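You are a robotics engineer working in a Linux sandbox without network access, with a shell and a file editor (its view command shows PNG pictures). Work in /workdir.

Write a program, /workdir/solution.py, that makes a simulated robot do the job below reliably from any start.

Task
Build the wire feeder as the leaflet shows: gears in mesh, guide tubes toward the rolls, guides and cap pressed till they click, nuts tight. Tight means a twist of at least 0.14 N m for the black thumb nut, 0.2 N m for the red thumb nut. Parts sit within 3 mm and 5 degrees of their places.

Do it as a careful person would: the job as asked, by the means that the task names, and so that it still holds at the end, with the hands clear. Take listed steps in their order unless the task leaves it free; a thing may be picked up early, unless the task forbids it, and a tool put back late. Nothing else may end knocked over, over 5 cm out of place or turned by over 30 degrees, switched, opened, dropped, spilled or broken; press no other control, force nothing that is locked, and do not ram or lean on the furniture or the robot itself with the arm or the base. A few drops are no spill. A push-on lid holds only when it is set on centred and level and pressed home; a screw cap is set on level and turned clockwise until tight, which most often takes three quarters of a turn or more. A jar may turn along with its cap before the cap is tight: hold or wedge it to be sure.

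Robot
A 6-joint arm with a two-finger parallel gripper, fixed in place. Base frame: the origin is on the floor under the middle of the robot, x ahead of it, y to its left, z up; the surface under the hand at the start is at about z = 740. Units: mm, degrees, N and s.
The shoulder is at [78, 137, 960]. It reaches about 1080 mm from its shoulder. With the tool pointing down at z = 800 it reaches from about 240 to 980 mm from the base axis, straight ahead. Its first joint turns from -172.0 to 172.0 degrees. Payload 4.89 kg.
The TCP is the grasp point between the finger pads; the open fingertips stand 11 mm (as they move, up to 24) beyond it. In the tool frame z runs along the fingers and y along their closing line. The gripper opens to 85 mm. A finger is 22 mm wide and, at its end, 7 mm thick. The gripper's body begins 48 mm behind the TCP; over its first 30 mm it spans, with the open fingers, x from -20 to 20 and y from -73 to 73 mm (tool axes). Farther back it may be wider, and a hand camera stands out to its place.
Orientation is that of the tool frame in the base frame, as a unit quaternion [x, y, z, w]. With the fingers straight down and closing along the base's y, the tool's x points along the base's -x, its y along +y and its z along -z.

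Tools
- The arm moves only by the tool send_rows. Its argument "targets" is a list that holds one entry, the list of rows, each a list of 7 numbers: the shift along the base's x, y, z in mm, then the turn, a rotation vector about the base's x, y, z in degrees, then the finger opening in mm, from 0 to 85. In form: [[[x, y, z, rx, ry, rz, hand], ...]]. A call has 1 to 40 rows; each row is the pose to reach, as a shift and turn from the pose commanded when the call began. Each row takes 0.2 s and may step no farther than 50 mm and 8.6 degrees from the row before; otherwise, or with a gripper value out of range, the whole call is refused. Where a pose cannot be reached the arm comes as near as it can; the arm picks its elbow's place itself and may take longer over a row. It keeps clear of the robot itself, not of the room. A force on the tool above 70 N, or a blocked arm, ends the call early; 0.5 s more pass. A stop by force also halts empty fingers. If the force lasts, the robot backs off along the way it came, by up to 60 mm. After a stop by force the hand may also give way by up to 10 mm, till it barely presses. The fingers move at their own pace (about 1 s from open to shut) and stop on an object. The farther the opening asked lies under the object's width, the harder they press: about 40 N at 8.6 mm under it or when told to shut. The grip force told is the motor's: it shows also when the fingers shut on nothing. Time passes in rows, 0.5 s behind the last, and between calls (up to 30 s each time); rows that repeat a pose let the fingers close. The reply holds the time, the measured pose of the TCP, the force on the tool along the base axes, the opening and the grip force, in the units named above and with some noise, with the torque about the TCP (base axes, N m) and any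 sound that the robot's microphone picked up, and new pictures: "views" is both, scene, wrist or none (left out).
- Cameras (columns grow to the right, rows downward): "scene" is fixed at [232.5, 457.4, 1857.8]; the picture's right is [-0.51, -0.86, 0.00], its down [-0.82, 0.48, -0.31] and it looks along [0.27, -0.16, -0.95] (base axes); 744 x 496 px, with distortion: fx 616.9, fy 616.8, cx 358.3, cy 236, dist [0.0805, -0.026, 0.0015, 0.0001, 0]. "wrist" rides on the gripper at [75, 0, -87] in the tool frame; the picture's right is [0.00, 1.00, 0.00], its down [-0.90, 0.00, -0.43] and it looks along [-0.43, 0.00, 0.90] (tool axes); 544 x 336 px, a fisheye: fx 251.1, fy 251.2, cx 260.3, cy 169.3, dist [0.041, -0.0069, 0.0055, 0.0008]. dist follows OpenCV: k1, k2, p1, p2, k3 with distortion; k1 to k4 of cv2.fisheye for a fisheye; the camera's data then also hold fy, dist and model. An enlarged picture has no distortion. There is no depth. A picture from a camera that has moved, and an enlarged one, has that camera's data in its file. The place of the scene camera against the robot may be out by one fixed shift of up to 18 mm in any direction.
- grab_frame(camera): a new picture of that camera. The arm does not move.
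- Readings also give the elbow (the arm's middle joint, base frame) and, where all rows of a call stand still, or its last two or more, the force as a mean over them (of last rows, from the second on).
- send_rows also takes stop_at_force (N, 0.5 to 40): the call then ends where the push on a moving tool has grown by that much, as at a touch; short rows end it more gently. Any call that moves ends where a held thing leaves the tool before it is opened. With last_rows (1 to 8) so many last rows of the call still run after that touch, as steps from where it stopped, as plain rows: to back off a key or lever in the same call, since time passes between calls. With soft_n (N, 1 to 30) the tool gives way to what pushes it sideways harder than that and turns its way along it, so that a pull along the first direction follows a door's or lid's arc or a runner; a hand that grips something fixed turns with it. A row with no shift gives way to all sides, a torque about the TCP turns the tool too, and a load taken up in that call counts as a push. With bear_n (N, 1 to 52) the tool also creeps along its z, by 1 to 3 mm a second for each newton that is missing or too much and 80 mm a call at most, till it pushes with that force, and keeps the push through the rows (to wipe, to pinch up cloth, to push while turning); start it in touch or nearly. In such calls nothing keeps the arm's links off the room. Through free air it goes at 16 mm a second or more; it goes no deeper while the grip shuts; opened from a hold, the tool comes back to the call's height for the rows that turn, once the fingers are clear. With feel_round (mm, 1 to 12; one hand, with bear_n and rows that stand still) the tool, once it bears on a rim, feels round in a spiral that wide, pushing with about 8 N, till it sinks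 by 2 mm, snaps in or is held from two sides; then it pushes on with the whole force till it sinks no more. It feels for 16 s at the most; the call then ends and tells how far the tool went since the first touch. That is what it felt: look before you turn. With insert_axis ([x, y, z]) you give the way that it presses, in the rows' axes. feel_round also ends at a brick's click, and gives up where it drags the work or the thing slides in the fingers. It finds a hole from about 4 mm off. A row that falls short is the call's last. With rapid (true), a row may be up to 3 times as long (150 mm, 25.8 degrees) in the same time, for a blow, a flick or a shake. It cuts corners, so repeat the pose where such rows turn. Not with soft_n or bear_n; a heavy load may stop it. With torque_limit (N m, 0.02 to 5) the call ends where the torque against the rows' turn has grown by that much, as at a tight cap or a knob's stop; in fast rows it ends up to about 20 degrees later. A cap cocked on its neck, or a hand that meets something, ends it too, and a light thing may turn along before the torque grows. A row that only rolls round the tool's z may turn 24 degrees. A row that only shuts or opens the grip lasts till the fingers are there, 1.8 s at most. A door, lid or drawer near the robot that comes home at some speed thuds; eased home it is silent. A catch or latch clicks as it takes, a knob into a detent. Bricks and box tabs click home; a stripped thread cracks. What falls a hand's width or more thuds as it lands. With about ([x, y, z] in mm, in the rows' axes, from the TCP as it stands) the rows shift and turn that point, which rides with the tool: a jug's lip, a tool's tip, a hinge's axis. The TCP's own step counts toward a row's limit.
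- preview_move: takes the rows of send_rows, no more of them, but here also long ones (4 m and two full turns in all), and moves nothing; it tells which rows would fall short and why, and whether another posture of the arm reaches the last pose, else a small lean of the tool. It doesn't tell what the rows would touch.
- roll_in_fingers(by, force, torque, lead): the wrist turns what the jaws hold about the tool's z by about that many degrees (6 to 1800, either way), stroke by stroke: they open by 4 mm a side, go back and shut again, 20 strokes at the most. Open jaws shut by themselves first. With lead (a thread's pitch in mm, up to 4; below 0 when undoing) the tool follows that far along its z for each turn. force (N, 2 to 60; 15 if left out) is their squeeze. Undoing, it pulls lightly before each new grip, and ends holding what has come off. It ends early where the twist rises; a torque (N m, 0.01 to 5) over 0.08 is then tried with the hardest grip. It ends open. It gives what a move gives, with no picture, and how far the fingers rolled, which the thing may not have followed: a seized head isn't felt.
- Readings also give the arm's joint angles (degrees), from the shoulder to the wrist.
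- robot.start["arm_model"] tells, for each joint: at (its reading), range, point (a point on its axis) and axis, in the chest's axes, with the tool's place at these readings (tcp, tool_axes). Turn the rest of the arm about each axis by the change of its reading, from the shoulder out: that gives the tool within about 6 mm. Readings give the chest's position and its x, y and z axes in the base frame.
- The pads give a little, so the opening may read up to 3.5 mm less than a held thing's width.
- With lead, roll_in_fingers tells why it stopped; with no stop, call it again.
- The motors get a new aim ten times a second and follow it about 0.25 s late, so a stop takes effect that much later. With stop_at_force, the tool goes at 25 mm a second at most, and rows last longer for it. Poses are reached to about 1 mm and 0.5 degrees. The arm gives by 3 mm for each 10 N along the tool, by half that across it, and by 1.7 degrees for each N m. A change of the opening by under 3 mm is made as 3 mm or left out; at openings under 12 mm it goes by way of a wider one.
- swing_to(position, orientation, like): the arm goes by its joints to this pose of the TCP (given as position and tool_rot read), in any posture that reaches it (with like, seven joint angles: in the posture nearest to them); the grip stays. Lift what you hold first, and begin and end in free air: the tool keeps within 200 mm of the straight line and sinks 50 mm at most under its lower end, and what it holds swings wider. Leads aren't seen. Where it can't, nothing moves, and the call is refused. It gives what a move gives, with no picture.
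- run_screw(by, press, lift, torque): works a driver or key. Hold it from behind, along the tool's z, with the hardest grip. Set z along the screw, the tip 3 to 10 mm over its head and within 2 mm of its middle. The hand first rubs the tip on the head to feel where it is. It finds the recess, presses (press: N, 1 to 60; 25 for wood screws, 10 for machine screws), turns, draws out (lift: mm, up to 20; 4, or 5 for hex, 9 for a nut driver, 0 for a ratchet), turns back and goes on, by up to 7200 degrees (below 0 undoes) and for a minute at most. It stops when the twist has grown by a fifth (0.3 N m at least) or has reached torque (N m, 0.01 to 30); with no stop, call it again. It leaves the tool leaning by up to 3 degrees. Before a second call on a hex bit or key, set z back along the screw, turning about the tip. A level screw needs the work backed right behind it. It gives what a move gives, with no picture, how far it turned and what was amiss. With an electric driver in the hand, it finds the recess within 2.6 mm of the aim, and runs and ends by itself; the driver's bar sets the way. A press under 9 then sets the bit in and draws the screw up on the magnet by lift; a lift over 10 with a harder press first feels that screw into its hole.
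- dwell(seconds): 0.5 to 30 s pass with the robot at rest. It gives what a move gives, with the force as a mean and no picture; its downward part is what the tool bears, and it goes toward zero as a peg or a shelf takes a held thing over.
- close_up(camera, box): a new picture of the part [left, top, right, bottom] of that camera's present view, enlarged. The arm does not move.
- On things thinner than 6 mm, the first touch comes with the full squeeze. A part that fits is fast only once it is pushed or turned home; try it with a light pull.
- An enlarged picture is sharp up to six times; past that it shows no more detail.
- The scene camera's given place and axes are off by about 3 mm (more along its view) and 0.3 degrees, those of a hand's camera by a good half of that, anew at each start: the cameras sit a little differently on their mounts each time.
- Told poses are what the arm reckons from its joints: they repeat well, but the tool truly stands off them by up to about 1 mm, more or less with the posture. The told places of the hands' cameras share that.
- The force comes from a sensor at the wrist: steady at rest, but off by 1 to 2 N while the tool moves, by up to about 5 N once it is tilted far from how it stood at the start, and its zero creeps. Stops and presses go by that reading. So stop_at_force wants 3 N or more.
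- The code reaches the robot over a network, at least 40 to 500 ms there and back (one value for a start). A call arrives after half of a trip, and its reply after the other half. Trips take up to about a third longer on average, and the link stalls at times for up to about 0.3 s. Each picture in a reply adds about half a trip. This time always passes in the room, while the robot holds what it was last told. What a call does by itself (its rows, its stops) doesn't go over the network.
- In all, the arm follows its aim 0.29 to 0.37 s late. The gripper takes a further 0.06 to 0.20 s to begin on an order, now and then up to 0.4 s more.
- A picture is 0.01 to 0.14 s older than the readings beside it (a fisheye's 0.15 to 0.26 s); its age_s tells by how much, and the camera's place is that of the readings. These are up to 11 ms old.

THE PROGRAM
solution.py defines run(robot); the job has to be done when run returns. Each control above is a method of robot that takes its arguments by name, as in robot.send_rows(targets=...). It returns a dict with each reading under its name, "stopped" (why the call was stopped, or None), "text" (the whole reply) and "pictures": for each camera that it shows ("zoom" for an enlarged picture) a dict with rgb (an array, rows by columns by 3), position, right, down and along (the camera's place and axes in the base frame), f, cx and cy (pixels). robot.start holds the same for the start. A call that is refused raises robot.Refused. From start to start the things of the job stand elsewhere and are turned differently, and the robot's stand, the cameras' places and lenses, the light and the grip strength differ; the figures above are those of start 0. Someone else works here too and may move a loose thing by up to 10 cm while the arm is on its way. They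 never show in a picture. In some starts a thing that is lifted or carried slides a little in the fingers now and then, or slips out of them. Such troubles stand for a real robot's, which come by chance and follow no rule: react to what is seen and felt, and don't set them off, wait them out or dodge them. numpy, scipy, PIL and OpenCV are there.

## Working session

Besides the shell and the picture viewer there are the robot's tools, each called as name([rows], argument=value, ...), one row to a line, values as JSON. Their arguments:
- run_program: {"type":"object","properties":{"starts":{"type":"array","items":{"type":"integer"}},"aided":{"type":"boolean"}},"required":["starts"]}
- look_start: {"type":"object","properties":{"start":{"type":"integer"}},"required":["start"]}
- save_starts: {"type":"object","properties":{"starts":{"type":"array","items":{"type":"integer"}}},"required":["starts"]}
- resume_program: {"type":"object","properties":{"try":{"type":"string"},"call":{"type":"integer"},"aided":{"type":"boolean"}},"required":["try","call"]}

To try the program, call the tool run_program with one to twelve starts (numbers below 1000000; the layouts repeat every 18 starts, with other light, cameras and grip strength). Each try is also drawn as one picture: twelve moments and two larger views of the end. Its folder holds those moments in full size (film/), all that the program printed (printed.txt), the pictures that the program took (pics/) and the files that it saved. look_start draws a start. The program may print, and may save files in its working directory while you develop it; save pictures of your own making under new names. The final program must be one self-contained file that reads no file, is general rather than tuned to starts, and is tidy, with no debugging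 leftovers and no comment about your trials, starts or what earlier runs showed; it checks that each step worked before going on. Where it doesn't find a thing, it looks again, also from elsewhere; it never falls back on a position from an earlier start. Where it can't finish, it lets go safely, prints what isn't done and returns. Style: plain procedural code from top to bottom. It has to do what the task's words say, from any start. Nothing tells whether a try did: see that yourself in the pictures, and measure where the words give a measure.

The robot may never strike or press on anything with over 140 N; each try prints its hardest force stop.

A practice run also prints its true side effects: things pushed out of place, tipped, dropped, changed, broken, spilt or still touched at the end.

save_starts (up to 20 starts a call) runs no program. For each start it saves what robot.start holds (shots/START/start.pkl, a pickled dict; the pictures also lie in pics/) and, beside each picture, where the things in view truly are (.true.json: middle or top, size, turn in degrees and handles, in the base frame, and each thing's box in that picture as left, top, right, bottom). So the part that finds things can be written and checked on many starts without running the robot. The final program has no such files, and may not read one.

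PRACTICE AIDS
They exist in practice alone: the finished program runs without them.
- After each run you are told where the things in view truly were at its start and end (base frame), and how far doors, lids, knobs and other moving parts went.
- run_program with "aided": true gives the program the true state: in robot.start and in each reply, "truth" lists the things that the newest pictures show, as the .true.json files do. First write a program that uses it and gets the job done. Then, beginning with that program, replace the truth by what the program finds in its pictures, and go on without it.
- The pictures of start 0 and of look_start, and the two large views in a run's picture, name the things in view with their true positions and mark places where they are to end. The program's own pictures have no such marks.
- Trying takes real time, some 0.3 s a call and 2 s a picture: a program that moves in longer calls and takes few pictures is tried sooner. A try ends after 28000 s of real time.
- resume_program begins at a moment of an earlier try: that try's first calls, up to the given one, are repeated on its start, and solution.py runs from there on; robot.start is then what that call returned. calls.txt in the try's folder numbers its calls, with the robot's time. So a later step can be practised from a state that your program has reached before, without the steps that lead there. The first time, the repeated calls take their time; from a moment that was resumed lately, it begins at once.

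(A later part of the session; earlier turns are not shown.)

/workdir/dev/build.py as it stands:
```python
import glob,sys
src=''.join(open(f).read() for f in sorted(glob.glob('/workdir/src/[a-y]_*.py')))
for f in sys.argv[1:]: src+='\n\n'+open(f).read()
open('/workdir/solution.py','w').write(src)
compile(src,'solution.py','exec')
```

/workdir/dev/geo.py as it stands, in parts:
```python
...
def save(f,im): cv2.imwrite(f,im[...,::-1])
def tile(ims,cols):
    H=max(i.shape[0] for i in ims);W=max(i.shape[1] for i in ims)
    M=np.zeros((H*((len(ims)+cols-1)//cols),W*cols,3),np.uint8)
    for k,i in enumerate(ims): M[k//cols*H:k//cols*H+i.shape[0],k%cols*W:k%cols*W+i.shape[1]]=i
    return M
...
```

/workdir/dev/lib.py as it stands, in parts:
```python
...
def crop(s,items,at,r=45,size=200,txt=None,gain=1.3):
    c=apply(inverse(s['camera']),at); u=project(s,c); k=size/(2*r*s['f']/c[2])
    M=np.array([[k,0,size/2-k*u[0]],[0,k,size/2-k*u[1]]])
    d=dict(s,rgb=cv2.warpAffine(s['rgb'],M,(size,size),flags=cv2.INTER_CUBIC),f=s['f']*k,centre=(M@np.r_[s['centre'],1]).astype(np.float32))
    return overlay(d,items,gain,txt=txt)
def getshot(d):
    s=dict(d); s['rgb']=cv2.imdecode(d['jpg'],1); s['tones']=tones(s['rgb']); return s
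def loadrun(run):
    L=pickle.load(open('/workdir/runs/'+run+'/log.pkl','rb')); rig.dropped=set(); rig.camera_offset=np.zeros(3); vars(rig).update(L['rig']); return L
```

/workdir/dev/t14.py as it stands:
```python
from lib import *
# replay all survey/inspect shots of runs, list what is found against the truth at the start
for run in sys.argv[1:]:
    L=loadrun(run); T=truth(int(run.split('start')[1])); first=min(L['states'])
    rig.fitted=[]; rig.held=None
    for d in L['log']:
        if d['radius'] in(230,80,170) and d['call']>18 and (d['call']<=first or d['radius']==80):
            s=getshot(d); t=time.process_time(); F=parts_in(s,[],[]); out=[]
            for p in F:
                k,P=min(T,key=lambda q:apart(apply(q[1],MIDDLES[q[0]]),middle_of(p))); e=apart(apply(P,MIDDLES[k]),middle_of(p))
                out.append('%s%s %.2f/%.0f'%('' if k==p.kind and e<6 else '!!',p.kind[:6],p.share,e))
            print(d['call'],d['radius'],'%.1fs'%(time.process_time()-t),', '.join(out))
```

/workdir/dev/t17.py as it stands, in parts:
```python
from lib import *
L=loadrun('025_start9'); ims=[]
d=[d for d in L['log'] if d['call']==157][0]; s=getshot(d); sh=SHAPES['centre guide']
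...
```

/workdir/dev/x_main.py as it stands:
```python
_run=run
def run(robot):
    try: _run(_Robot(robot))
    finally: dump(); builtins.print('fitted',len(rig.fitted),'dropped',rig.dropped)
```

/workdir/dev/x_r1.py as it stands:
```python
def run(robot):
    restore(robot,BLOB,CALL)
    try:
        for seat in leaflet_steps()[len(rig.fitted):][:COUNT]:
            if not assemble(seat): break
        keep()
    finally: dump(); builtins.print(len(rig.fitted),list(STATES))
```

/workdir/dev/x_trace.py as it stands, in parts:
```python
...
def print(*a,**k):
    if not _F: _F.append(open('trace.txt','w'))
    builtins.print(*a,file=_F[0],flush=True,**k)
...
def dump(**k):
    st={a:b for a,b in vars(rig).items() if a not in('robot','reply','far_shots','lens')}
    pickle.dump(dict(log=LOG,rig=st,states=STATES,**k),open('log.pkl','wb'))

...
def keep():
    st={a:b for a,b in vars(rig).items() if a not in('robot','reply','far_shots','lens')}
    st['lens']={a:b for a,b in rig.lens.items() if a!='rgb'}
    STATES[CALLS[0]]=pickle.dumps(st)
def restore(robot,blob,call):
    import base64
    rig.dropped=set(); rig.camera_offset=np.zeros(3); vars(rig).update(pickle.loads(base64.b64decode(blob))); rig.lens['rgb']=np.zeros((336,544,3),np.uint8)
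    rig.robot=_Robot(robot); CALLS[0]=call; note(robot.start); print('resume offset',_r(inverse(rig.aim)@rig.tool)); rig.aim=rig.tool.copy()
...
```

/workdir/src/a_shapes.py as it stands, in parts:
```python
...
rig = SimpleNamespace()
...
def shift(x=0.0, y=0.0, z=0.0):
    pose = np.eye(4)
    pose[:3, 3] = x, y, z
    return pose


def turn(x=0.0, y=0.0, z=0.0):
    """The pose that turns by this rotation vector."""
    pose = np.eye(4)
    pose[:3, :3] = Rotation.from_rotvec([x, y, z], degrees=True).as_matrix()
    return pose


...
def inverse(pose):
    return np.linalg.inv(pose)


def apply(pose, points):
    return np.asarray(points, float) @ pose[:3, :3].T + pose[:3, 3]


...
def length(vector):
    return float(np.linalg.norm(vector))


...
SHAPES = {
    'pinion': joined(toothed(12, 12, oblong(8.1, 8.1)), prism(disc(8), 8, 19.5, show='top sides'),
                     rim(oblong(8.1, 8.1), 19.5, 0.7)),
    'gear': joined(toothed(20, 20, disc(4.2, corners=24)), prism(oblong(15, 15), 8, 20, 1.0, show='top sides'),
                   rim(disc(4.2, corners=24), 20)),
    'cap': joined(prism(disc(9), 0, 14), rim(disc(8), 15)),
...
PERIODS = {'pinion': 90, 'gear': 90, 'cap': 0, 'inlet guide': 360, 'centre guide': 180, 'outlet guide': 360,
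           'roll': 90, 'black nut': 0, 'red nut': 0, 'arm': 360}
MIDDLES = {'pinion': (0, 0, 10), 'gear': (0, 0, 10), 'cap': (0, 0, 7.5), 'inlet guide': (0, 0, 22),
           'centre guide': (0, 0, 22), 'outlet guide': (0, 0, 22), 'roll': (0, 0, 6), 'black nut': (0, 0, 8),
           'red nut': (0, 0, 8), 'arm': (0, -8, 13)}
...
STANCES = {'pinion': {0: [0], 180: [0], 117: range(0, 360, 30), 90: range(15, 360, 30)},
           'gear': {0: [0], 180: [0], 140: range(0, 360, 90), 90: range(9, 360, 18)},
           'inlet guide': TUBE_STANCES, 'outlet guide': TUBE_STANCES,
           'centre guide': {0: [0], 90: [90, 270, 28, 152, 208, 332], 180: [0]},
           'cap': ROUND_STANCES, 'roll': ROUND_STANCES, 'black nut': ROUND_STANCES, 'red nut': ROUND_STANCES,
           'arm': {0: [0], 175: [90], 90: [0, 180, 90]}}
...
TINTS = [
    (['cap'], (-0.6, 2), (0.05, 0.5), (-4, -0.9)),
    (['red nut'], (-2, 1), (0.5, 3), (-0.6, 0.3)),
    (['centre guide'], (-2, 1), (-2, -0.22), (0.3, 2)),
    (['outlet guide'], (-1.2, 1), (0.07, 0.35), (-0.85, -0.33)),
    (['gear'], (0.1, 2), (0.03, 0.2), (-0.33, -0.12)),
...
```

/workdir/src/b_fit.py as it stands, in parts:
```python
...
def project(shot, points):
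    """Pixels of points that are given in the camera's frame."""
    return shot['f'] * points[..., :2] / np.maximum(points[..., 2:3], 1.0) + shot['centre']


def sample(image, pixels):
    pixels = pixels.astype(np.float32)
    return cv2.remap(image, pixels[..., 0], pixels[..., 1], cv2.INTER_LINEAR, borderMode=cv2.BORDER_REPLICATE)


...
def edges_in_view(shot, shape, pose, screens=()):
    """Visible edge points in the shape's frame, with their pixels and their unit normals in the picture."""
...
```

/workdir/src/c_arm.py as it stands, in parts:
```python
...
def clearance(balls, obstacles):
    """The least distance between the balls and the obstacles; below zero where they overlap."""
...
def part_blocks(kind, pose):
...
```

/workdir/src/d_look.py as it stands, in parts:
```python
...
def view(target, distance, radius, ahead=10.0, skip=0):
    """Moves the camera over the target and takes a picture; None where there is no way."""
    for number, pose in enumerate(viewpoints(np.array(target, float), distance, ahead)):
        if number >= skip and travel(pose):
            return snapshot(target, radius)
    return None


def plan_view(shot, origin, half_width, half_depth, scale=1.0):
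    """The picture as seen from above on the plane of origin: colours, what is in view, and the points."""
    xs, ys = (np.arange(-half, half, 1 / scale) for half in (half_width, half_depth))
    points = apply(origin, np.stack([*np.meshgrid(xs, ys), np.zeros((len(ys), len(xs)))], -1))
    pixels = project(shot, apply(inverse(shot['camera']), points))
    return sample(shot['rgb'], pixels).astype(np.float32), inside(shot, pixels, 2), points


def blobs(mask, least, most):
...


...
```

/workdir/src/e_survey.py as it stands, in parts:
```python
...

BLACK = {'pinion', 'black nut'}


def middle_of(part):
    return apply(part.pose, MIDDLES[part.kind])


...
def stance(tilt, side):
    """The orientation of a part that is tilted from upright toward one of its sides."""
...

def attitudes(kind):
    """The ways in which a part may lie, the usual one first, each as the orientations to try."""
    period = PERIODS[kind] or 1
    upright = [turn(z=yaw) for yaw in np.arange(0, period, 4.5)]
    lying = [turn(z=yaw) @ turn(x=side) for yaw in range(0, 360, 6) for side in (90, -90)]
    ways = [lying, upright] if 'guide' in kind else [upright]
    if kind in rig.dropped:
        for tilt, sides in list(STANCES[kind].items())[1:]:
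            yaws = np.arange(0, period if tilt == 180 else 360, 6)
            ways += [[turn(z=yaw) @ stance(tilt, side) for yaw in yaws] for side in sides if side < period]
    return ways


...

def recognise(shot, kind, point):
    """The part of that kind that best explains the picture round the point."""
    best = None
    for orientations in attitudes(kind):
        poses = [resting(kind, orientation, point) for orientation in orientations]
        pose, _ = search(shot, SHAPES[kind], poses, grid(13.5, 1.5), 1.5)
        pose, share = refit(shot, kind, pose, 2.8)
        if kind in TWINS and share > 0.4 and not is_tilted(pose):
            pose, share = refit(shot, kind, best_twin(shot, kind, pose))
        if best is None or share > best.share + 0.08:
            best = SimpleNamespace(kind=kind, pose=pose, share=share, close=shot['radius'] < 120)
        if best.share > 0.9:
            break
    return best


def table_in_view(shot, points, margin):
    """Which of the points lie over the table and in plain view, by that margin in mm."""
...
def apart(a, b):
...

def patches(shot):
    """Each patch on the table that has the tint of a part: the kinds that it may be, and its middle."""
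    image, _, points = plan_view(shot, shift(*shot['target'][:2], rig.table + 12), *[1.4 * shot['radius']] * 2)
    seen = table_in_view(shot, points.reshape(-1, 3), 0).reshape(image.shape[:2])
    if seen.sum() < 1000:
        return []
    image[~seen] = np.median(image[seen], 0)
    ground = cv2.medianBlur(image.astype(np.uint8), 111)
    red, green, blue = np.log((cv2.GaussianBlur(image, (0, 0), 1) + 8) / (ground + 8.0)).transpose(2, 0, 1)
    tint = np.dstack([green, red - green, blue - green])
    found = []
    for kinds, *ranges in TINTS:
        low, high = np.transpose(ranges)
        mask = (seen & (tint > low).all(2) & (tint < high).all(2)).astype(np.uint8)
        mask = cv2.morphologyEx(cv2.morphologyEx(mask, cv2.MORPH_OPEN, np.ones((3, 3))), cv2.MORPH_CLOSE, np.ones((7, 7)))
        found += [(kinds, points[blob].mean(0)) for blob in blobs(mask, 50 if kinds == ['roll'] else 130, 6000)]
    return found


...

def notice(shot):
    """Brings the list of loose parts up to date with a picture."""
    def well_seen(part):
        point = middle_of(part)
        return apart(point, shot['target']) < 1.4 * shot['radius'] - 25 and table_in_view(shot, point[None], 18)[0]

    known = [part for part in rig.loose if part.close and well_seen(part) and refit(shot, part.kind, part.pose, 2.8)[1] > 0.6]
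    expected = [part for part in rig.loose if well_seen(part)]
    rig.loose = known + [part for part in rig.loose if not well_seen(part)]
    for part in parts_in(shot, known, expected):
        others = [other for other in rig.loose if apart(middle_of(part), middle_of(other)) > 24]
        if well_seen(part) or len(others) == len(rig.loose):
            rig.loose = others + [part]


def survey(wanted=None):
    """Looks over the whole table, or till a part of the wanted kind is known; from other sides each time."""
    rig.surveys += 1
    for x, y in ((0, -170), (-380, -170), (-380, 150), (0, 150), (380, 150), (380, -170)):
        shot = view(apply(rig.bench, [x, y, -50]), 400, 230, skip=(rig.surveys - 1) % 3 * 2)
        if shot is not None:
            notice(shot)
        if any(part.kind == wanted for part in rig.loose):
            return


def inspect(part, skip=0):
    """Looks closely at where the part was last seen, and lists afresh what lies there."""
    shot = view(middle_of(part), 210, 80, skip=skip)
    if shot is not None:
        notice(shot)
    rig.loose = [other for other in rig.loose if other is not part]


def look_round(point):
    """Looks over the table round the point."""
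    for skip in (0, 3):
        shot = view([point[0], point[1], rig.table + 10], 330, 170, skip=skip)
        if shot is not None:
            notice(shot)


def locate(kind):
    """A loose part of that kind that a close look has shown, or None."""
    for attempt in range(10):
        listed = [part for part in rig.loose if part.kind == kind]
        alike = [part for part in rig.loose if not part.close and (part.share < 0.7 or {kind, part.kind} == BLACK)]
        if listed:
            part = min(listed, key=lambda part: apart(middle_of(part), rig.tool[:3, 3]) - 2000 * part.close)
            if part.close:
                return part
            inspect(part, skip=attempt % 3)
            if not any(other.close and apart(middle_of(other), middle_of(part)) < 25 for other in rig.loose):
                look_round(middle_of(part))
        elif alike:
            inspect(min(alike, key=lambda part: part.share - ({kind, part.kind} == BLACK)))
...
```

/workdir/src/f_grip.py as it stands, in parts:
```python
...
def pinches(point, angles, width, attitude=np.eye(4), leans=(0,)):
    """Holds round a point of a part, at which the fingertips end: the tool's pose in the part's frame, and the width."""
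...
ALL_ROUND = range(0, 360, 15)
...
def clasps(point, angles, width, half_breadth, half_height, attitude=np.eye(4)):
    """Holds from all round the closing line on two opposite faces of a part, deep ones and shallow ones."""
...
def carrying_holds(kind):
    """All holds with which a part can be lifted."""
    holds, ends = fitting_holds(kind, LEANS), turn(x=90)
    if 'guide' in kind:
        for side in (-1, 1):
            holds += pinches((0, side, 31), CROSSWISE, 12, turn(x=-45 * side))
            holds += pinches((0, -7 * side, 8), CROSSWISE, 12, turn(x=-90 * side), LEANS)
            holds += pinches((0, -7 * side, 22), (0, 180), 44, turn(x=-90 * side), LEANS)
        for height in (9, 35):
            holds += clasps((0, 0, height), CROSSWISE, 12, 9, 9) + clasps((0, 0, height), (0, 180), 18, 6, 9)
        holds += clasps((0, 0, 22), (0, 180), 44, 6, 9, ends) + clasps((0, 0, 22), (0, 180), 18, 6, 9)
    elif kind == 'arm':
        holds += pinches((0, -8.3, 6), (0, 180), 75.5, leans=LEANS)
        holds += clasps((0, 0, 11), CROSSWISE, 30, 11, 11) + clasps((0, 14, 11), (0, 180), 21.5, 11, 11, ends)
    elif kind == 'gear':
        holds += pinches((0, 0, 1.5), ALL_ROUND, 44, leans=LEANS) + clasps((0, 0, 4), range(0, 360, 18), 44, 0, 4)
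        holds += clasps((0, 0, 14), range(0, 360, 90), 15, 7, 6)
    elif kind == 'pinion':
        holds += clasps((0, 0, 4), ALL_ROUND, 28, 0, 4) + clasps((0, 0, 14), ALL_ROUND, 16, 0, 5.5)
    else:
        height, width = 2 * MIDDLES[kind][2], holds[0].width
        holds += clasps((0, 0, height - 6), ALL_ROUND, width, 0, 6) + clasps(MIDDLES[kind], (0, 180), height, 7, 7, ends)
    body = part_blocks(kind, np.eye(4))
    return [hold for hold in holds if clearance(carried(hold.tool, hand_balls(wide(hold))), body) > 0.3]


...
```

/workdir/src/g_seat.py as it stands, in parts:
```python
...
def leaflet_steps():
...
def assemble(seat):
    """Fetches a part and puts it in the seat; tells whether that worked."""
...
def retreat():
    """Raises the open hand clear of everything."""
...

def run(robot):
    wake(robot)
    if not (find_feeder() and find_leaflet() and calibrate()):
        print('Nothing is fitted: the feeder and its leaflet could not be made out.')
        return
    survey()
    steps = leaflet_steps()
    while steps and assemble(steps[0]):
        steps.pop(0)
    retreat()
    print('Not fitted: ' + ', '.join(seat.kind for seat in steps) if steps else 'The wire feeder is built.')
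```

View /workdir/pics/v.png

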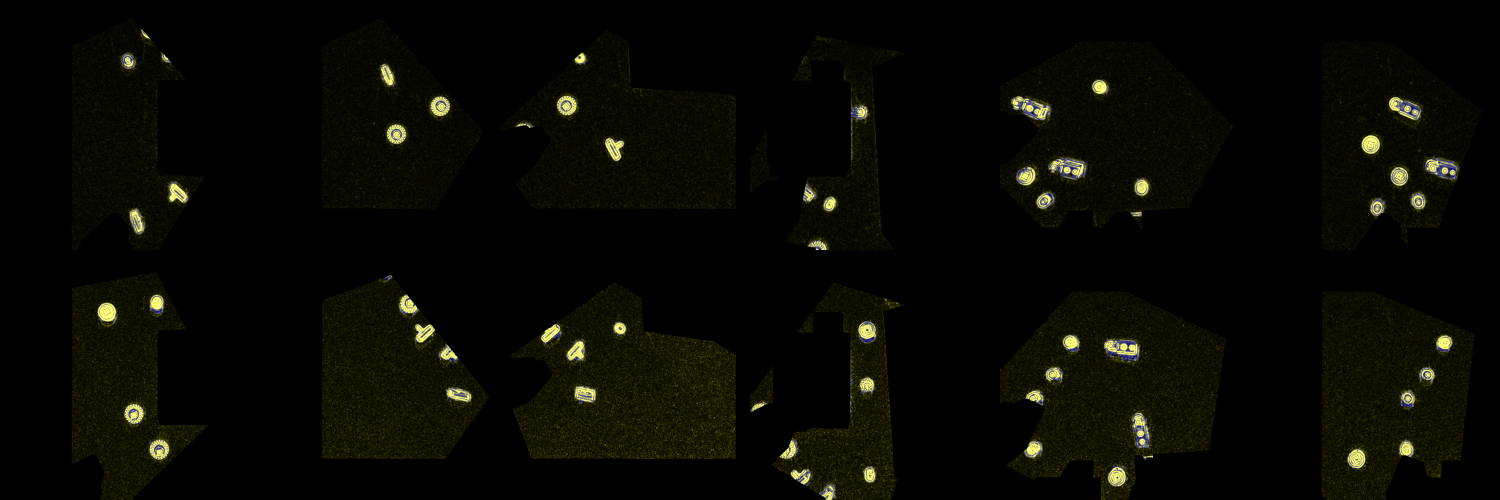

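```bash
cd /workdir; python3 - <<'E'
import re
p='src/e_survey.py'; s=open(p).read()
s=s.replace('''BLACK = {'pinion', 'black nut'}

''','''DARK = ['pinion', 'black nut', 'roll']

''')
s=s.replace('''def attitudes(kind):
    """The ways in which a part may lie, the usual one first, each as the orientations to try."""
    period = PERIODS[kind] or 1
    upright = [turn(z=yaw) for yaw in np.arange(0, period, 4.5)]
    lying = [turn(z=yaw) @ turn(x=side) for yaw in range(0, 360, 6) for side in (90, -90)]
    ways = [lying, upright] if 'guide' in kind else [upright]
    if kind in rig.dropped:
        for tilt, sides in list(STANCES[kind].items())[1:]:
            yaws = np.arange(0, period if tilt == 180 else 360, 6)
            ways += [[turn(z=yaw) @ stance(tilt, side) for yaw in yaws] for side in sides if side < period]
    return ways
''','''def attitudes(kind):
    """The ways in which a part may lie, the usual ones first: the orientations to try, and the match they need."""
    period = PERIODS[kind] or 1
    upright = [turn(z=yaw) for yaw in np.arange(0, period, 4.5)]
    lying = [turn(z=yaw) @ turn(x=side) for yaw in range(0, 360, 6) for side in (90, -90)]
    ways = [(lying, 0), (upright, 0)] if 'guide' in kind else [(upright, 0)]
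    if kind in rig.dropped:
        for tilt, sides in list(STANCES[kind].items())[1:]:
            yaws = np.arange(0, period if tilt == 180 else 360, 6)
            ways += [([turn(z=yaw) @ stance(tilt, side) for yaw in yaws], 0.72) for side in sides if side < period]
    return ways
''')
s=s.replace("for orientations in attitudes(kind):","for orientations, least in attitudes(kind):")
s=s.replace("if best is None or share > best.share + 0.08:","if best is None or share > max(best.share + 0.08, least):")
old=s[s.index('def patches(shot):'):s.index('def notice(shot):')]
new='''def table_top(shot):
    """The picture as seen from above, at the height of the loose parts: colours, what is table, and the points."""
    image, _, points = plan_view(shot, shift(*shot['target'][:2], rig.table + 12), *[1.4 * shot['radius']] * 2)
    return image, table_in_view(shot, points.reshape(-1, 3), 0).reshape(image.shape[:2]), points


def patches(image, seen, points):
    """Each patch on the table that has the tint of a part: the kinds that it may be, and its middle."""
    image = np.where(seen[..., None], image, np.median(image[seen], 0))
    ground = cv2.medianBlur(image.astype(np.uint8), 111)
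    red, green, blue = np.log((cv2.GaussianBlur(image, (0, 0), 1) + 8) / (ground + 8.0)).transpose(2, 0, 1)
    tint = np.dstack([green, red - green, blue - green])
    found = []
    for kinds, *ranges in TINTS:
        low, high = np.transpose(ranges)
        mask = (seen & (tint > low).all(2) & (tint < high).all(2)).astype(np.uint8)
        mask = cv2.morphologyEx(cv2.morphologyEx(mask, cv2.MORPH_OPEN, np.ones((3, 3))), cv2.MORPH_CLOSE, np.ones((7, 7)))
        found += [(kinds, points[blob].mean(0)) for blob in blobs(mask, 50 if kinds == ['roll'] else 130, 6000)]
    return found


def outlines(image, seen, points):
    """The middle of each thing on the table that has sharp edges, which a shadow has not."""
    level = np.log(image + 8)
    detail = np.abs(cv2.GaussianBlur(level, (0, 0), 1.2) - cv2.GaussianBlur(level, (0, 0), 3)).max(2)
    mask = (detail > 0.035) * cv2.erode(seen.astype(np.uint8), np.ones((11, 11)))
    return [points[blob].mean(0) for blob in blobs(cv2.morphologyEx(mask, cv2.MORPH_CLOSE, np.ones((9, 9))), 200, 6000)]


def parts_in(shot, known, expected):
    """The parts on the table, apart from the known ones. From afar, a thing that matches no shape well counts too."""
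    top = table_top(shot)
    if top[1].sum() < 1000:
        return []
    needed = [seat.kind for seat in rig.steps]
    found, tried = [], []
    for kinds, point in [([part.kind], middle_of(part)) for part in expected] + patches(*top):
        for kind in [kind for kind in kinds if kind in needed]:
            if stands_clear(point, known + [other for other in found if other.share > 0.8]):
                if all(kind != other or apart(point, place) > 4 for other, place in tried):
                    found.append(recognise(shot, kind, point))
                    tried.append((kind, point))
    best = []
    for part in sorted(found, key=lambda part: -part.share):
        if part.share > 0.55 and stands_clear(middle_of(part), known + best):
            best.append(part)
    missing = [] if any(part.kind == needed[0] for part in rig.loose + best) else needed[:1]
    for point in outlines(*top):
        if stands_clear(point, known + best, 32) and table_in_view(shot, point[None], 10)[0]:
            kinds = [kind for kind in DARK if kind in needed] + missing or needed[-1:]
            part = max((recognise(shot, kind, point) for kind in dict.fromkeys(kinds)), key=lambda part: part.share)
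            if (part.share > 0.55 or not part.close) and stands_clear(middle_of(part), known + best):
                best.append(part)
    return best


'''
s=s.replace(old,new)
s=s.replace('''def table_top(shot):''','''def stands_clear(point, parts, distance=24):
    return all(apart(point, middle_of(part)) > distance for part in parts)


def table_top(shot):''')
old=s[s.index('def survey(wanted=None):'):]
new='''def survey(wanted=None):
    """Looks over the whole table, or till a part of the wanted kind is known; from other sides each time."""
    rig.surveys += 1
    for x, y in ((0, -170), (-380, -170), (-380, 150), (0, 150), (380, 150), (380, -170)):
        shot = view(apply(rig.bench, [x, y, -50]), 400, 230, skip=(rig.surveys - 1) % 3 * 2)
        if shot is not None:
            notice(shot)
        if any(part.kind == wanted and part.share > 0.55 for part in rig.loose):
            return


def inspect(part, skip=0):
    """Looks closely at where the part was last seen, and lists afresh what lies there."""
    shot = view(middle_of(part), 210, 80, skip=skip)
    if shot is not None:
        notice(shot)
    rig.loose = [other for other in rig.loose if other is not part]


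def look_round(point):
    """Looks over the table round the point."""
    for skip in (0, 3):
        shot = view([point[0], point[1], rig.table + 10], 330, 170, skip=skip)
        if shot is not None:
            notice(shot)


def locate(kind):
    """A loose part of that kind that a close look has shown, or None."""
    last_survey = rig.surveys + 3
    for attempt in range(24):
        listed = [part for part in rig.loose if part.kind == kind and part.share > 0.55]
        doubtful = [part for part in rig.loose if not part.close and (part.share < 0.7 or {kind, part.kind} <= {*DARK})]
        if listed:
            part = min(listed, key=lambda part: apart(middle_of(part), rig.tool[:3, 3]) - 2000 * part.close
                       + 1000 * (part.share < 0.7))
            if part.close:
                return part
            inspect(part, skip=attempt % 3)
            if stands_clear(middle_of(part), [other for other in rig.loose if other.close]):
                look_round(middle_of(part))
        elif doubtful:
            inspect(min(doubtful, key=lambda part: part.share), skip=attempt % 3)
        elif rig.surveys < last_survey:
            survey(kind)
    return None
'''
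s=s.replace(old,new)
open(p,'w').write(s)

p='src/g_seat.py'; s=open(p).read()
s=s.replace('''    survey()
    steps = leaflet_steps()
    while steps and assemble(steps[0]):
        steps.pop(0)
    retreat()
    print('Not fitted: ' + ', '.join(seat.kind for seat in steps) if steps else 'The wire feeder is built.')''','''    rig.steps = leaflet_steps()
    survey()
    while rig.steps and assemble(rig.steps[0]):
        rig.steps.pop(0)
    retreat()
    print('Not fitted: ' + ', '.join(seat.kind for seat in rig.steps) if rig.steps else 'The wire feeder is built.')''')
open(p,'w').write(s)
open('dev/x_r1.py','w').write('''def run(robot):
    restore(robot,BLOB,CALL)
    try:
        rig.steps=leaflet_steps()[len(rig.fitted):]
        for _ in range(COUNT):
            if not (rig.steps and assemble(rig.steps[0])): break
            rig.steps.pop(0)
        keep()
    finally: dump(); builtins.print(len(rig.fitted),list(STATES))
''')
s=open('dev/t14.py').read().replace("rig.fitted=[]; rig.held=None","rig.fitted=[]; rig.held=None; rig.loose=[]; rig.steps=leaflet_steps(); rig.dropped=set()")
s=s.replace("(d['call']<=first or d['radius']==80)","d['call']<=first")
open('dev/t14.py','w').write(s)
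E
cat dev/t11.py; python3 dev/t14.py 025_start28 025_start7 022_start15 023_start1| cut -c1-220
```

```text
from lib import *
L=loadrun('022_start4')
for kind in SHAPES:
    t=time.time(); W=ways_upright(kind)
    print(kind,len(carrying_holds(kind)),sorted(set((round(angle_between(w.attitude[2,:3],[0,0,1])),round(heading(-w.attitude[2,:3])) if PERIODS[kind]>90 else 0,w.moves,int(w.admits.sum())) for w in W)),'%.1fs'%(time.time()-t))
for run,call,kind in(('022_start4',152,'outlet guide'),('022_start15',93,'inlet guide')):
    L=loadrun(run); vars(rig).update(pickle.loads(L['states'][call]))
    part=[p for p in rig.loose if p.kind==kind][0]; seat=[s for s in leaflet_steps() if s.kind==kind][0]
    for i in range(3):
        t=time.time(); r=plan_moving(part,seat); print(kind,part.pose[:3,3],part.pose[:3,2],r[0].width,r[0].risk,r[1][:3,3],r[1][:3,2],'%.1fs'%(time.time()-t))
        part.pose=r[1]
        if r[1][2,2]>.9: break
21 230 8.4s centre 0.90/0, black  0.90/1, outlet 0.70/1, black  0.39/4
23 230 3.3s gear 0.86/0, gear 0.84/1, !!black  0.35/16
25 230 5.8s inlet  0.91/2, gear 0.84/1, !!roll 0.25/1
27 230 6.6s outlet 0.96/1, cap 0.85/1, !!black  0.79/1, !!roll 0.53/4
29 230 11.6s black  0.95/0, red nu 0.90/2, roll 0.85/0, arm 0.79/0, red nu 0.73/1, arm 0.71/1
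31 230 8.8s black  0.96/1, black  0.96/1, roll 0.90/1, roll 0.87/1, arm 0.85/0, arm 0.78/2
21 230 5.5s inlet  0.99/2, centre 0.96/1, black  0.83/1, !!black  0.69/2
23 230 3.8s inlet  0.95/1, gear 0.85/2, pinion 0.79/1, cap 0.65/1
25 230 5.3s gear 0.93/1, gear 0.87/2, cap 0.85/1, outlet 0.82/1
27 230 10.5s centre 0.87/1, outlet 0.83/2, gear 0.82/2, arm 0.73/1, !!black  0.54/17
29 230 10.9s red nu 0.98/2, red nu 0.97/2, roll 0.95/2, arm 0.93/2, black  0.92/2, roll 0.77/1, arm 0.73/2, !!pinion 0.30/86
31 230 6.0s red nu 0.98/3, roll 0.92/2, roll 0.83/2, arm 0.82/2, arm 0.79/3
21 230 8.1s roll 0.87/0, cap 0.81/1, red nu 0.76/1, !!black  0.59/4, black  0.54/4
23 230 3.5s gear 0.90/1, centre 0.84/0, cap 0.77/2, pinion 0.66/1
25 230 5.9s centre 0.93/1, gear 0.83/0, inlet  0.81/2, gear 0.78/1, outlet 0.75/1
27 230 16.6s cap 0.91/1, outlet 0.90/1, roll 0.85/1, inlet  0.85/1, black  0.79/1, gear 0.73/0, gear 0.71/1, !!inlet  0.64/132, !!roll 0.32/16
29 230 7.6s black  0.92/0, black  0.88/0, !!black  0.87/20, arm 0.77/1
31 230 8.0s red nu 0.99/0, roll 0.95/1, black  0.95/1, black  0.93/0, red nu 0.85/1, arm 0.80/0, arm 0.72/1
21 230 6.2s roll 0.97/2, red nu 0.94/3, roll 0.91/3, centre 0.88/2
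23 230 4.1s centre 0.90/2, inlet  0.88/2, outlet 0.86/2, pinion 0.77/1
25 230 4.3s gear 0.98/2, gear 0.96/2, !!black  0.63/6
27 230 9.0s centre 0.96/2, red nu 0.95/4, arm 0.86/3, cap 0.84/2, gear 0.82/3, roll 0.81/3, gear 0.80/2
29 230 7.4s red nu 0.97/3, black  0.97/3, black  0.94/2, arm 0.86/2, arm 0.85/2
31 230 5.9s red nu 1.00/2, red nu 1.00/2, roll 0.96/2, black  0.95/2, arm 0.87/1
```

```bash
cd /workdir; cat > dev/t22.py <<'E'
from lib import *
def hue(shot,kind,pose):
    points=edges_in_view(shot,SHAPES[kind],pose)[0]
    if len(points)<8: return None
    pixels=project(shot,apply(inverse(shot['camera'])@pose,0.8*points+0.2*np.array(MIDDLES[kind])))
    own=np.log(sample(shot['rgb'],pixels[None])[0]+8.0); ground=np.log(shot['rgb'][::4,::4].reshape(-1,3)+8.0)
    f=lambda c: np.median(np.c_[c[:,1],c[:,0]-c[:,1],c[:,2]-c[:,1]],0)
    return f(own)-f(ground)
H={}
for run in ['025_start28','025_start9','025_start4','025_start7','025_start20','025_start23','023_start1','022_start15']:
    L=loadrun(run)
    for d in L['log']:
        if d['radius'] in(230,80,170,45) and d['call']>18:
            s=None; done=[]
            for f in sorted(d['fits'],key=lambda f:-f[3]):
                if f[0][0]!='other' and f[3]>0.75 and all(apart(f[2][:3,3],g)>40 for g in done):
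                    s=s or getshot(d); done.append(f[2][:3,3]); h=hue(s,f[0][0],f[2])
                    if h is not None: H.setdefault(f[0][0],[]).append(h)
for k,v in H.items():
    v=np.array(v); print('%-13s'%k,len(v),*[np.percentile(v[:,i],[0,5,50,95,100]) for i in range(3)])
E
python3 dev/t22.py
```

```text
black nut     123 [-1.36 -0.96 -0.8  -0.41 -0.27] [0.01 0.02 0.03 0.04 0.05] [-0.13 -0.02 -0.01  0.01  0.02]
centre guide  93 [-0.84 -0.75 -0.41 -0.15 -0.01] [-0.55 -0.52 -0.43 -0.24 -0.2 ] [0.44 0.48 0.59 0.63 0.64]
gear          76 [0.34 0.36 0.45 0.51 0.52] [0.05 0.06 0.07 0.08 0.08] [-0.19 -0.18 -0.17 -0.15 -0.14]
inlet guide   88 [-0.27  0.17  0.49  0.62  0.67] [0.01 0.02 0.03 0.03 0.04] [-0.08 -0.06 -0.03 -0.02 -0.01]
outlet guide  90 [-0.63 -0.61 -0.03  0.29  0.38] [0.12 0.12 0.14 0.15 0.16] [-0.5  -0.49 -0.45 -0.4  -0.38]
cap           36 [0.24 0.24 0.33 0.46 0.5 ] [0.19 0.19 0.21 0.22 0.23] [-1.35 -1.34 -1.11 -0.94 -0.92]
red nut       142 [-1.07 -0.83 -0.68 -0.44 -0.34] [0.76 0.88 1.02 1.11 1.14] [-0.12 -0.1  -0.07 -0.04 -0.02]
roll          127 [-1.04 -0.88 -0.07  0.62  0.78] [-0.02  0.01  0.02  0.03  0.95] [-0.23 -0.06 -0.04  0.01  0.03]
arm           74 [-0.6  -0.29 -0.22 -0.07  0.07] [-0.03 -0.02 -0.02 -0.01  0.  ] [-0.25 -0.24 -0.21 -0.15 -0.09]
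pinion        19 [-1.42 -1.39 -1.27 -1.1  -0.92] [0.02 0.02 0.04 0.05 0.06] [-0.02 -0.01  0.01  0.02  0.02]
```

```bash
cd /workdir; python3 - <<'E'
p='src/a_shapes.py'; s=open(p).read()
s+='''
# The logarithms of red over green and of blue over green, against the table, of the parts that are not grey.
HUES = {'gear': (0.07, -0.17), 'cap': (0.21, -1.11), 'centre guide': (-0.43, 0.59), 'outlet guide': (0.14, -0.45),
        'arm': (-0.02, -0.21), 'red nut': (1.02, -0.07)}
'''
open(p,'w').write(s)
p='src/e_survey.py'; s=open(p).read()
s=s.replace('''def recognise(shot, kind, point):''','''def has_hue(shot, kind, pose):
    """Whether the picture has the colour of that kind of part where the pose puts it."""
    def hue(colours):
        red, green, blue = np.log(colours.reshape(-1, 3) + 8.0).T
        return np.median([red - green, blue - green], 1)

    points = 0.8 * SHAPES[kind]['edges'][:, :3] + 0.2 * np.array(MIDDLES[kind])
    own = hue(sample(shot['rgb'], project(shot, apply(inverse(shot['camera']) @ pose, points))[None]))
    usual = HUES.get(kind, (0.03, -0.03))
    return length(own - hue(shot['rgb'][::4, ::4]) - usual) < 0.2 + 0.35 * length(usual)


def recognise(shot, kind, point):''')
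s=s.replace('''        if best is None or share > max(''','''        share *= 1 if has_hue(shot, kind, pose) else 0.4
        if best is None or share > max(''')
s=s.replace('''    for kinds, point in [([part.kind], middle_of(part)) for part in expected] + patches(*top):''','''    places = [(DARK if part.kind in DARK else [part.kind], middle_of(part)) for part in expected]
    for kinds, point in places + patches(*top):''')
open(p,'w').write(s)
E
cat > dev/t23.py <<'E'
from lib import *
ims=[]
for run in ['025_start4','025_start7','025_start20','025_start23','022_start15','025_start28']:
    L=loadrun(run)
    for d in L['log']:
        if d['radius'] in(80,) or (run=='022_start15' and d['call']==29):
            F=[f for f in d['fits'] if f[0][0]=='arm' and f[3]>0.7]
            if F:
                s=getshot(d); f=max(F,key=lambda f:f[3]); at=apply(f[2],[0,-33,15])
                if d['call']==29: at=max([g for g in d['fits'] if g[0][0]=='black nut' and 0.8<g[3]<0.875],key=lambda g:g[3])[2][:3,3]
                rig.dropped=set()
                R=[recognise(s,k,at) for k in DARK]; print(run,d['call'],'arm %.2f'%f[3],['%.2f'%r.share for r in R],has_hue(s,'arm',f[2]))
                r=max(R,key=lambda r:r.share); ims.append(crop(s,[(SHAPES[r.kind],r.pose)],at,50,200,'%s %.2f'%(r.kind,r.share)))
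save('pics/v.png',tile(ims[:14],7))
E
python3 dev/t23.py
```

```text
025_start7 252 arm 0.91 ['0.30', '0.53', '0.22'] True
025_start7 258 arm 0.74 ['0.12', '0.29', '0.10'] True
025_start7 417 arm 0.70 ['0.34', '0.37', '0.29'] True
025_start20 360 arm 0.74 ['0.26', '0.36', '0.21'] True
025_start23 403 arm 0.75 ['0.34', '0.52', '0.27'] True
025_start23 421 arm 0.72 ['0.35', '0.42', '0.33'] True
022_start15 29 arm 0.76 ['0.52', '0.86', '0.46'] True
025_start28 75 arm 0.74 ['0.34', '0.41', '0.26'] True
```

View /workdir/pics/v.png

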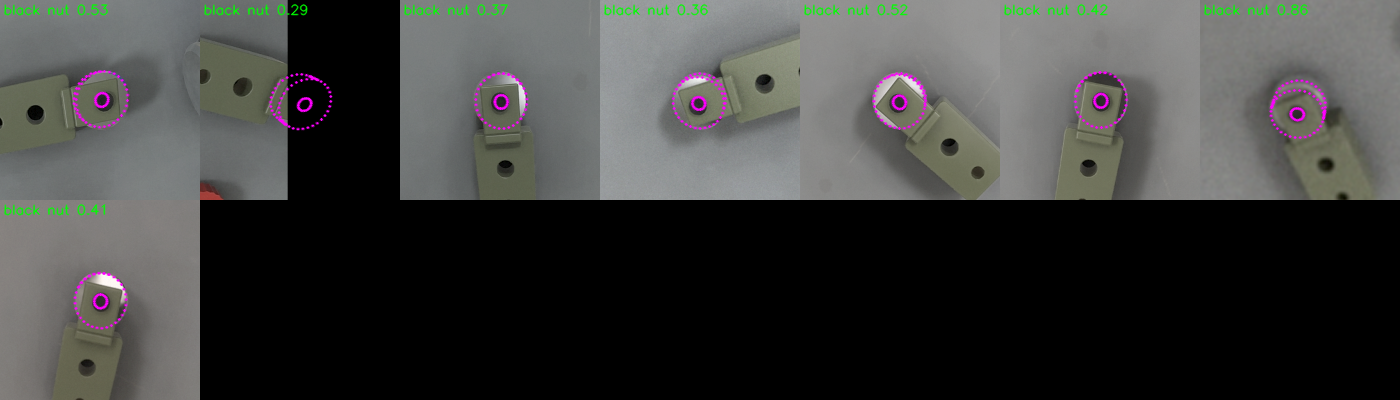

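```bash
cd /workdir; python3 - <<'E'
p='src/e_survey.py'; s=open(p).read()
s=s.replace('''def stands_clear(point, parts, distance=24):
    return all(apart(point, middle_of(part)) > distance for part in parts)
''','''def stands_clear(point, parts, distance=24):
    """Whether the point is neither near the middle of one of the parts nor in its body."""
    bodies = [one for part in parts for one in part_blocks(part.kind, part.pose)]
    return all(apart(point, middle_of(part)) > distance for part in parts) and clearance(np.r_[point, 4][None], bodies) > 0
''')
s=s.replace("for part in sorted(found, key=lambda part: -part.share):","for part in sorted(found, key=lambda part: -part.share - 0.2 * (part.kind == 'arm')):")
s=s.replace("others = [other for other in rig.loose if apart(middle_of(part), middle_of(other)) > 24]",
 "others = [other for other in rig.loose if stands_clear(middle_of(other), [part])]")
open(p,'w').write(s)
p='src/f_grip.py'; s=open(p).read()
s=s.replace('''clasps(MIDDLES[kind], (0, 180), height, 7, 7, ends)
''','''clasps(MIDDLES[kind], (0, 180), height, 7, 7, ends)
        for depth in (2, 4, 6, 8):
            holds += pinches((0, 0, height - depth), ALL_ROUND, width, turn(x=180), (0, 45, -45))
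''')
open(p,'w').write(s)
E
sed -i '/^for run,call,kind/,$d' dev/t11.py; python3 dev/t11.py
```

```text
pinion 2832 [(0, 0, 0, 624), (90, 0, 1, 48), (117, 0, 3, 52), (180, 0, 2, 672)] 0.4s
gear 2184 [(0, 0, 0, 344), (90, 0, 1, 114), (90, 0, 1, 122), (140, 0, 2, 143), (180, 0, 2, 560)] 0.2s
cap 2952 [(0, 0, 0, 648), (90, 0, 1, 72), (90, 0, 1, 76), (90, 0, 1, 78), (90, 0, 1, 80), (180, 0, 9, 504)] 0.3s
inlet guide 1042 [(0, -180, 0, 238), (46, 0, 1, 164), (90, -90, 1, 146), (90, 90, 1, 146), (90, 180, 1, 152), (140, 0, 2, 185), (180, 0, 2, 224)] 0.1s
centre guide 1042 [(0, -180, 0, 238), (90, -152, 2, 54), (90, -90, 1, 146), (90, -28, 2, 54), (90, 28, 2, 54), (90, 90, 1, 146), (90, 152, 2, 54), (180, 0, 2, 224)] 0.1s
outlet guide 1042 [(0, -180, 0, 238), (46, 0, 1, 164), (90, -90, 1, 146), (90, 90, 1, 146), (90, 180, 1, 152), (140, 0, 2, 185), (180, 0, 2, 224)] 0.1s
roll 2952 [(0, 0, 0, 480), (90, 0, 1, 122), (180, 0, 2, 600)] 0.3s
black nut 2952 [(0, 0, 0, 696), (90, 0, 1, 108), (180, 0, 2, 600)] 0.2s
red nut 2952 [(0, 0, 0, 696), (90, 0, 1, 108), (180, 0, 2, 600)] 0.2s
arm 380 [(0, -180, 0, 84), (90, 0, 1, 58), (90, 90, 1, 82), (90, 180, 1, 58), (175, 90, 2, 60)] 0.0s
```

```bash
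cd /workdir; python3 - <<'E'
p='src/f_grip.py'; s=open(p).read()
s=s.replace('''        for depth in (2, 4, 6, 8):
            holds += pinches((0, 0, height - depth), ALL_ROUND, width, turn(x=180), (0, 45, -45))
''','''        holds += pinches((0, 0, height - 2.5), ALL_ROUND, width, turn(x=180), (0, 45, -45))
        for yaw in ALL_ROUND if kind == 'cap' else ():
            holds += pinches((0, 0, 6.3), (0, 180), width, turn(z=yaw) @ turn(y=135))
''')
open(p,'w').write(s)
E
python3 dev/t11.py | egrep 'cap|nut|roll'; python3 dev/t14.py 025_start28 022_start15 | cut -c1-200; python3 dev/build.py dev/x_trace.py dev/x_main.py
```

```text
cap 2784 [(0, 0, 0, 648), (90, 0, 1, 74), (90, 0, 1, 78), (90, 0, 1, 80), (90, 0, 1, 82), (180, 0, 2, 336)] 0.2s
roll 2736 [(0, 0, 0, 480), (90, 0, 1, 116), (180, 0, 2, 384)] 0.2s
black nut 2736 [(0, 0, 0, 696), (90, 0, 1, 102), (180, 0, 2, 384)] 0.2s
red nut 2736 [(0, 0, 0, 696), (90, 0, 1, 102), (180, 0, 2, 384)] 0.2s
21 230 8.2s centre 0.90/0, black  0.90/1, outlet 0.70/1, black  0.39/4
23 230 3.5s gear 0.86/0, gear 0.84/1, !!roll 0.33/13
25 230 6.5s inlet  0.91/2, gear 0.84/1, !!roll 0.25/1
27 230 7.5s outlet 0.96/1, cap 0.85/1, !!black  0.79/1, !!roll 0.53/4
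29 230 13.8s arm 0.79/0, black  0.95/0, arm 0.71/1, red nu 0.90/2, roll 0.85/0, red nu 0.73/1
31 230 9.6s arm 0.85/0, arm 0.78/2, black  0.96/1, black  0.96/1, roll 0.90/1, roll 0.87/1
21 230 9.2s roll 0.87/0, cap 0.81/1, red nu 0.76/1, !!black  0.59/4, black  0.54/4
23 230 4.1s gear 0.90/1, centre 0.84/0, cap 0.77/2, pinion 0.66/1
25 230 7.1s centre 0.93/1, gear 0.83/0, inlet  0.81/2, gear 0.78/1, outlet 0.75/1
27 230 19.0s cap 0.91/1, outlet 0.90/1, roll 0.85/1, inlet  0.85/1, black  0.79/1, gear 0.73/0, gear 0.71/1, !!inlet  0.64/132, !!roll 0.32/16
29 230 9.4s arm 0.77/1, arm 0.74/1, black  0.92/0, black  0.88/0
31 230 8.6s arm 0.80/0, red nu 0.99/0, roll 0.95/1, black  0.95/1, black  0.93/0, arm 0.72/1, red nu 0.85/1
```

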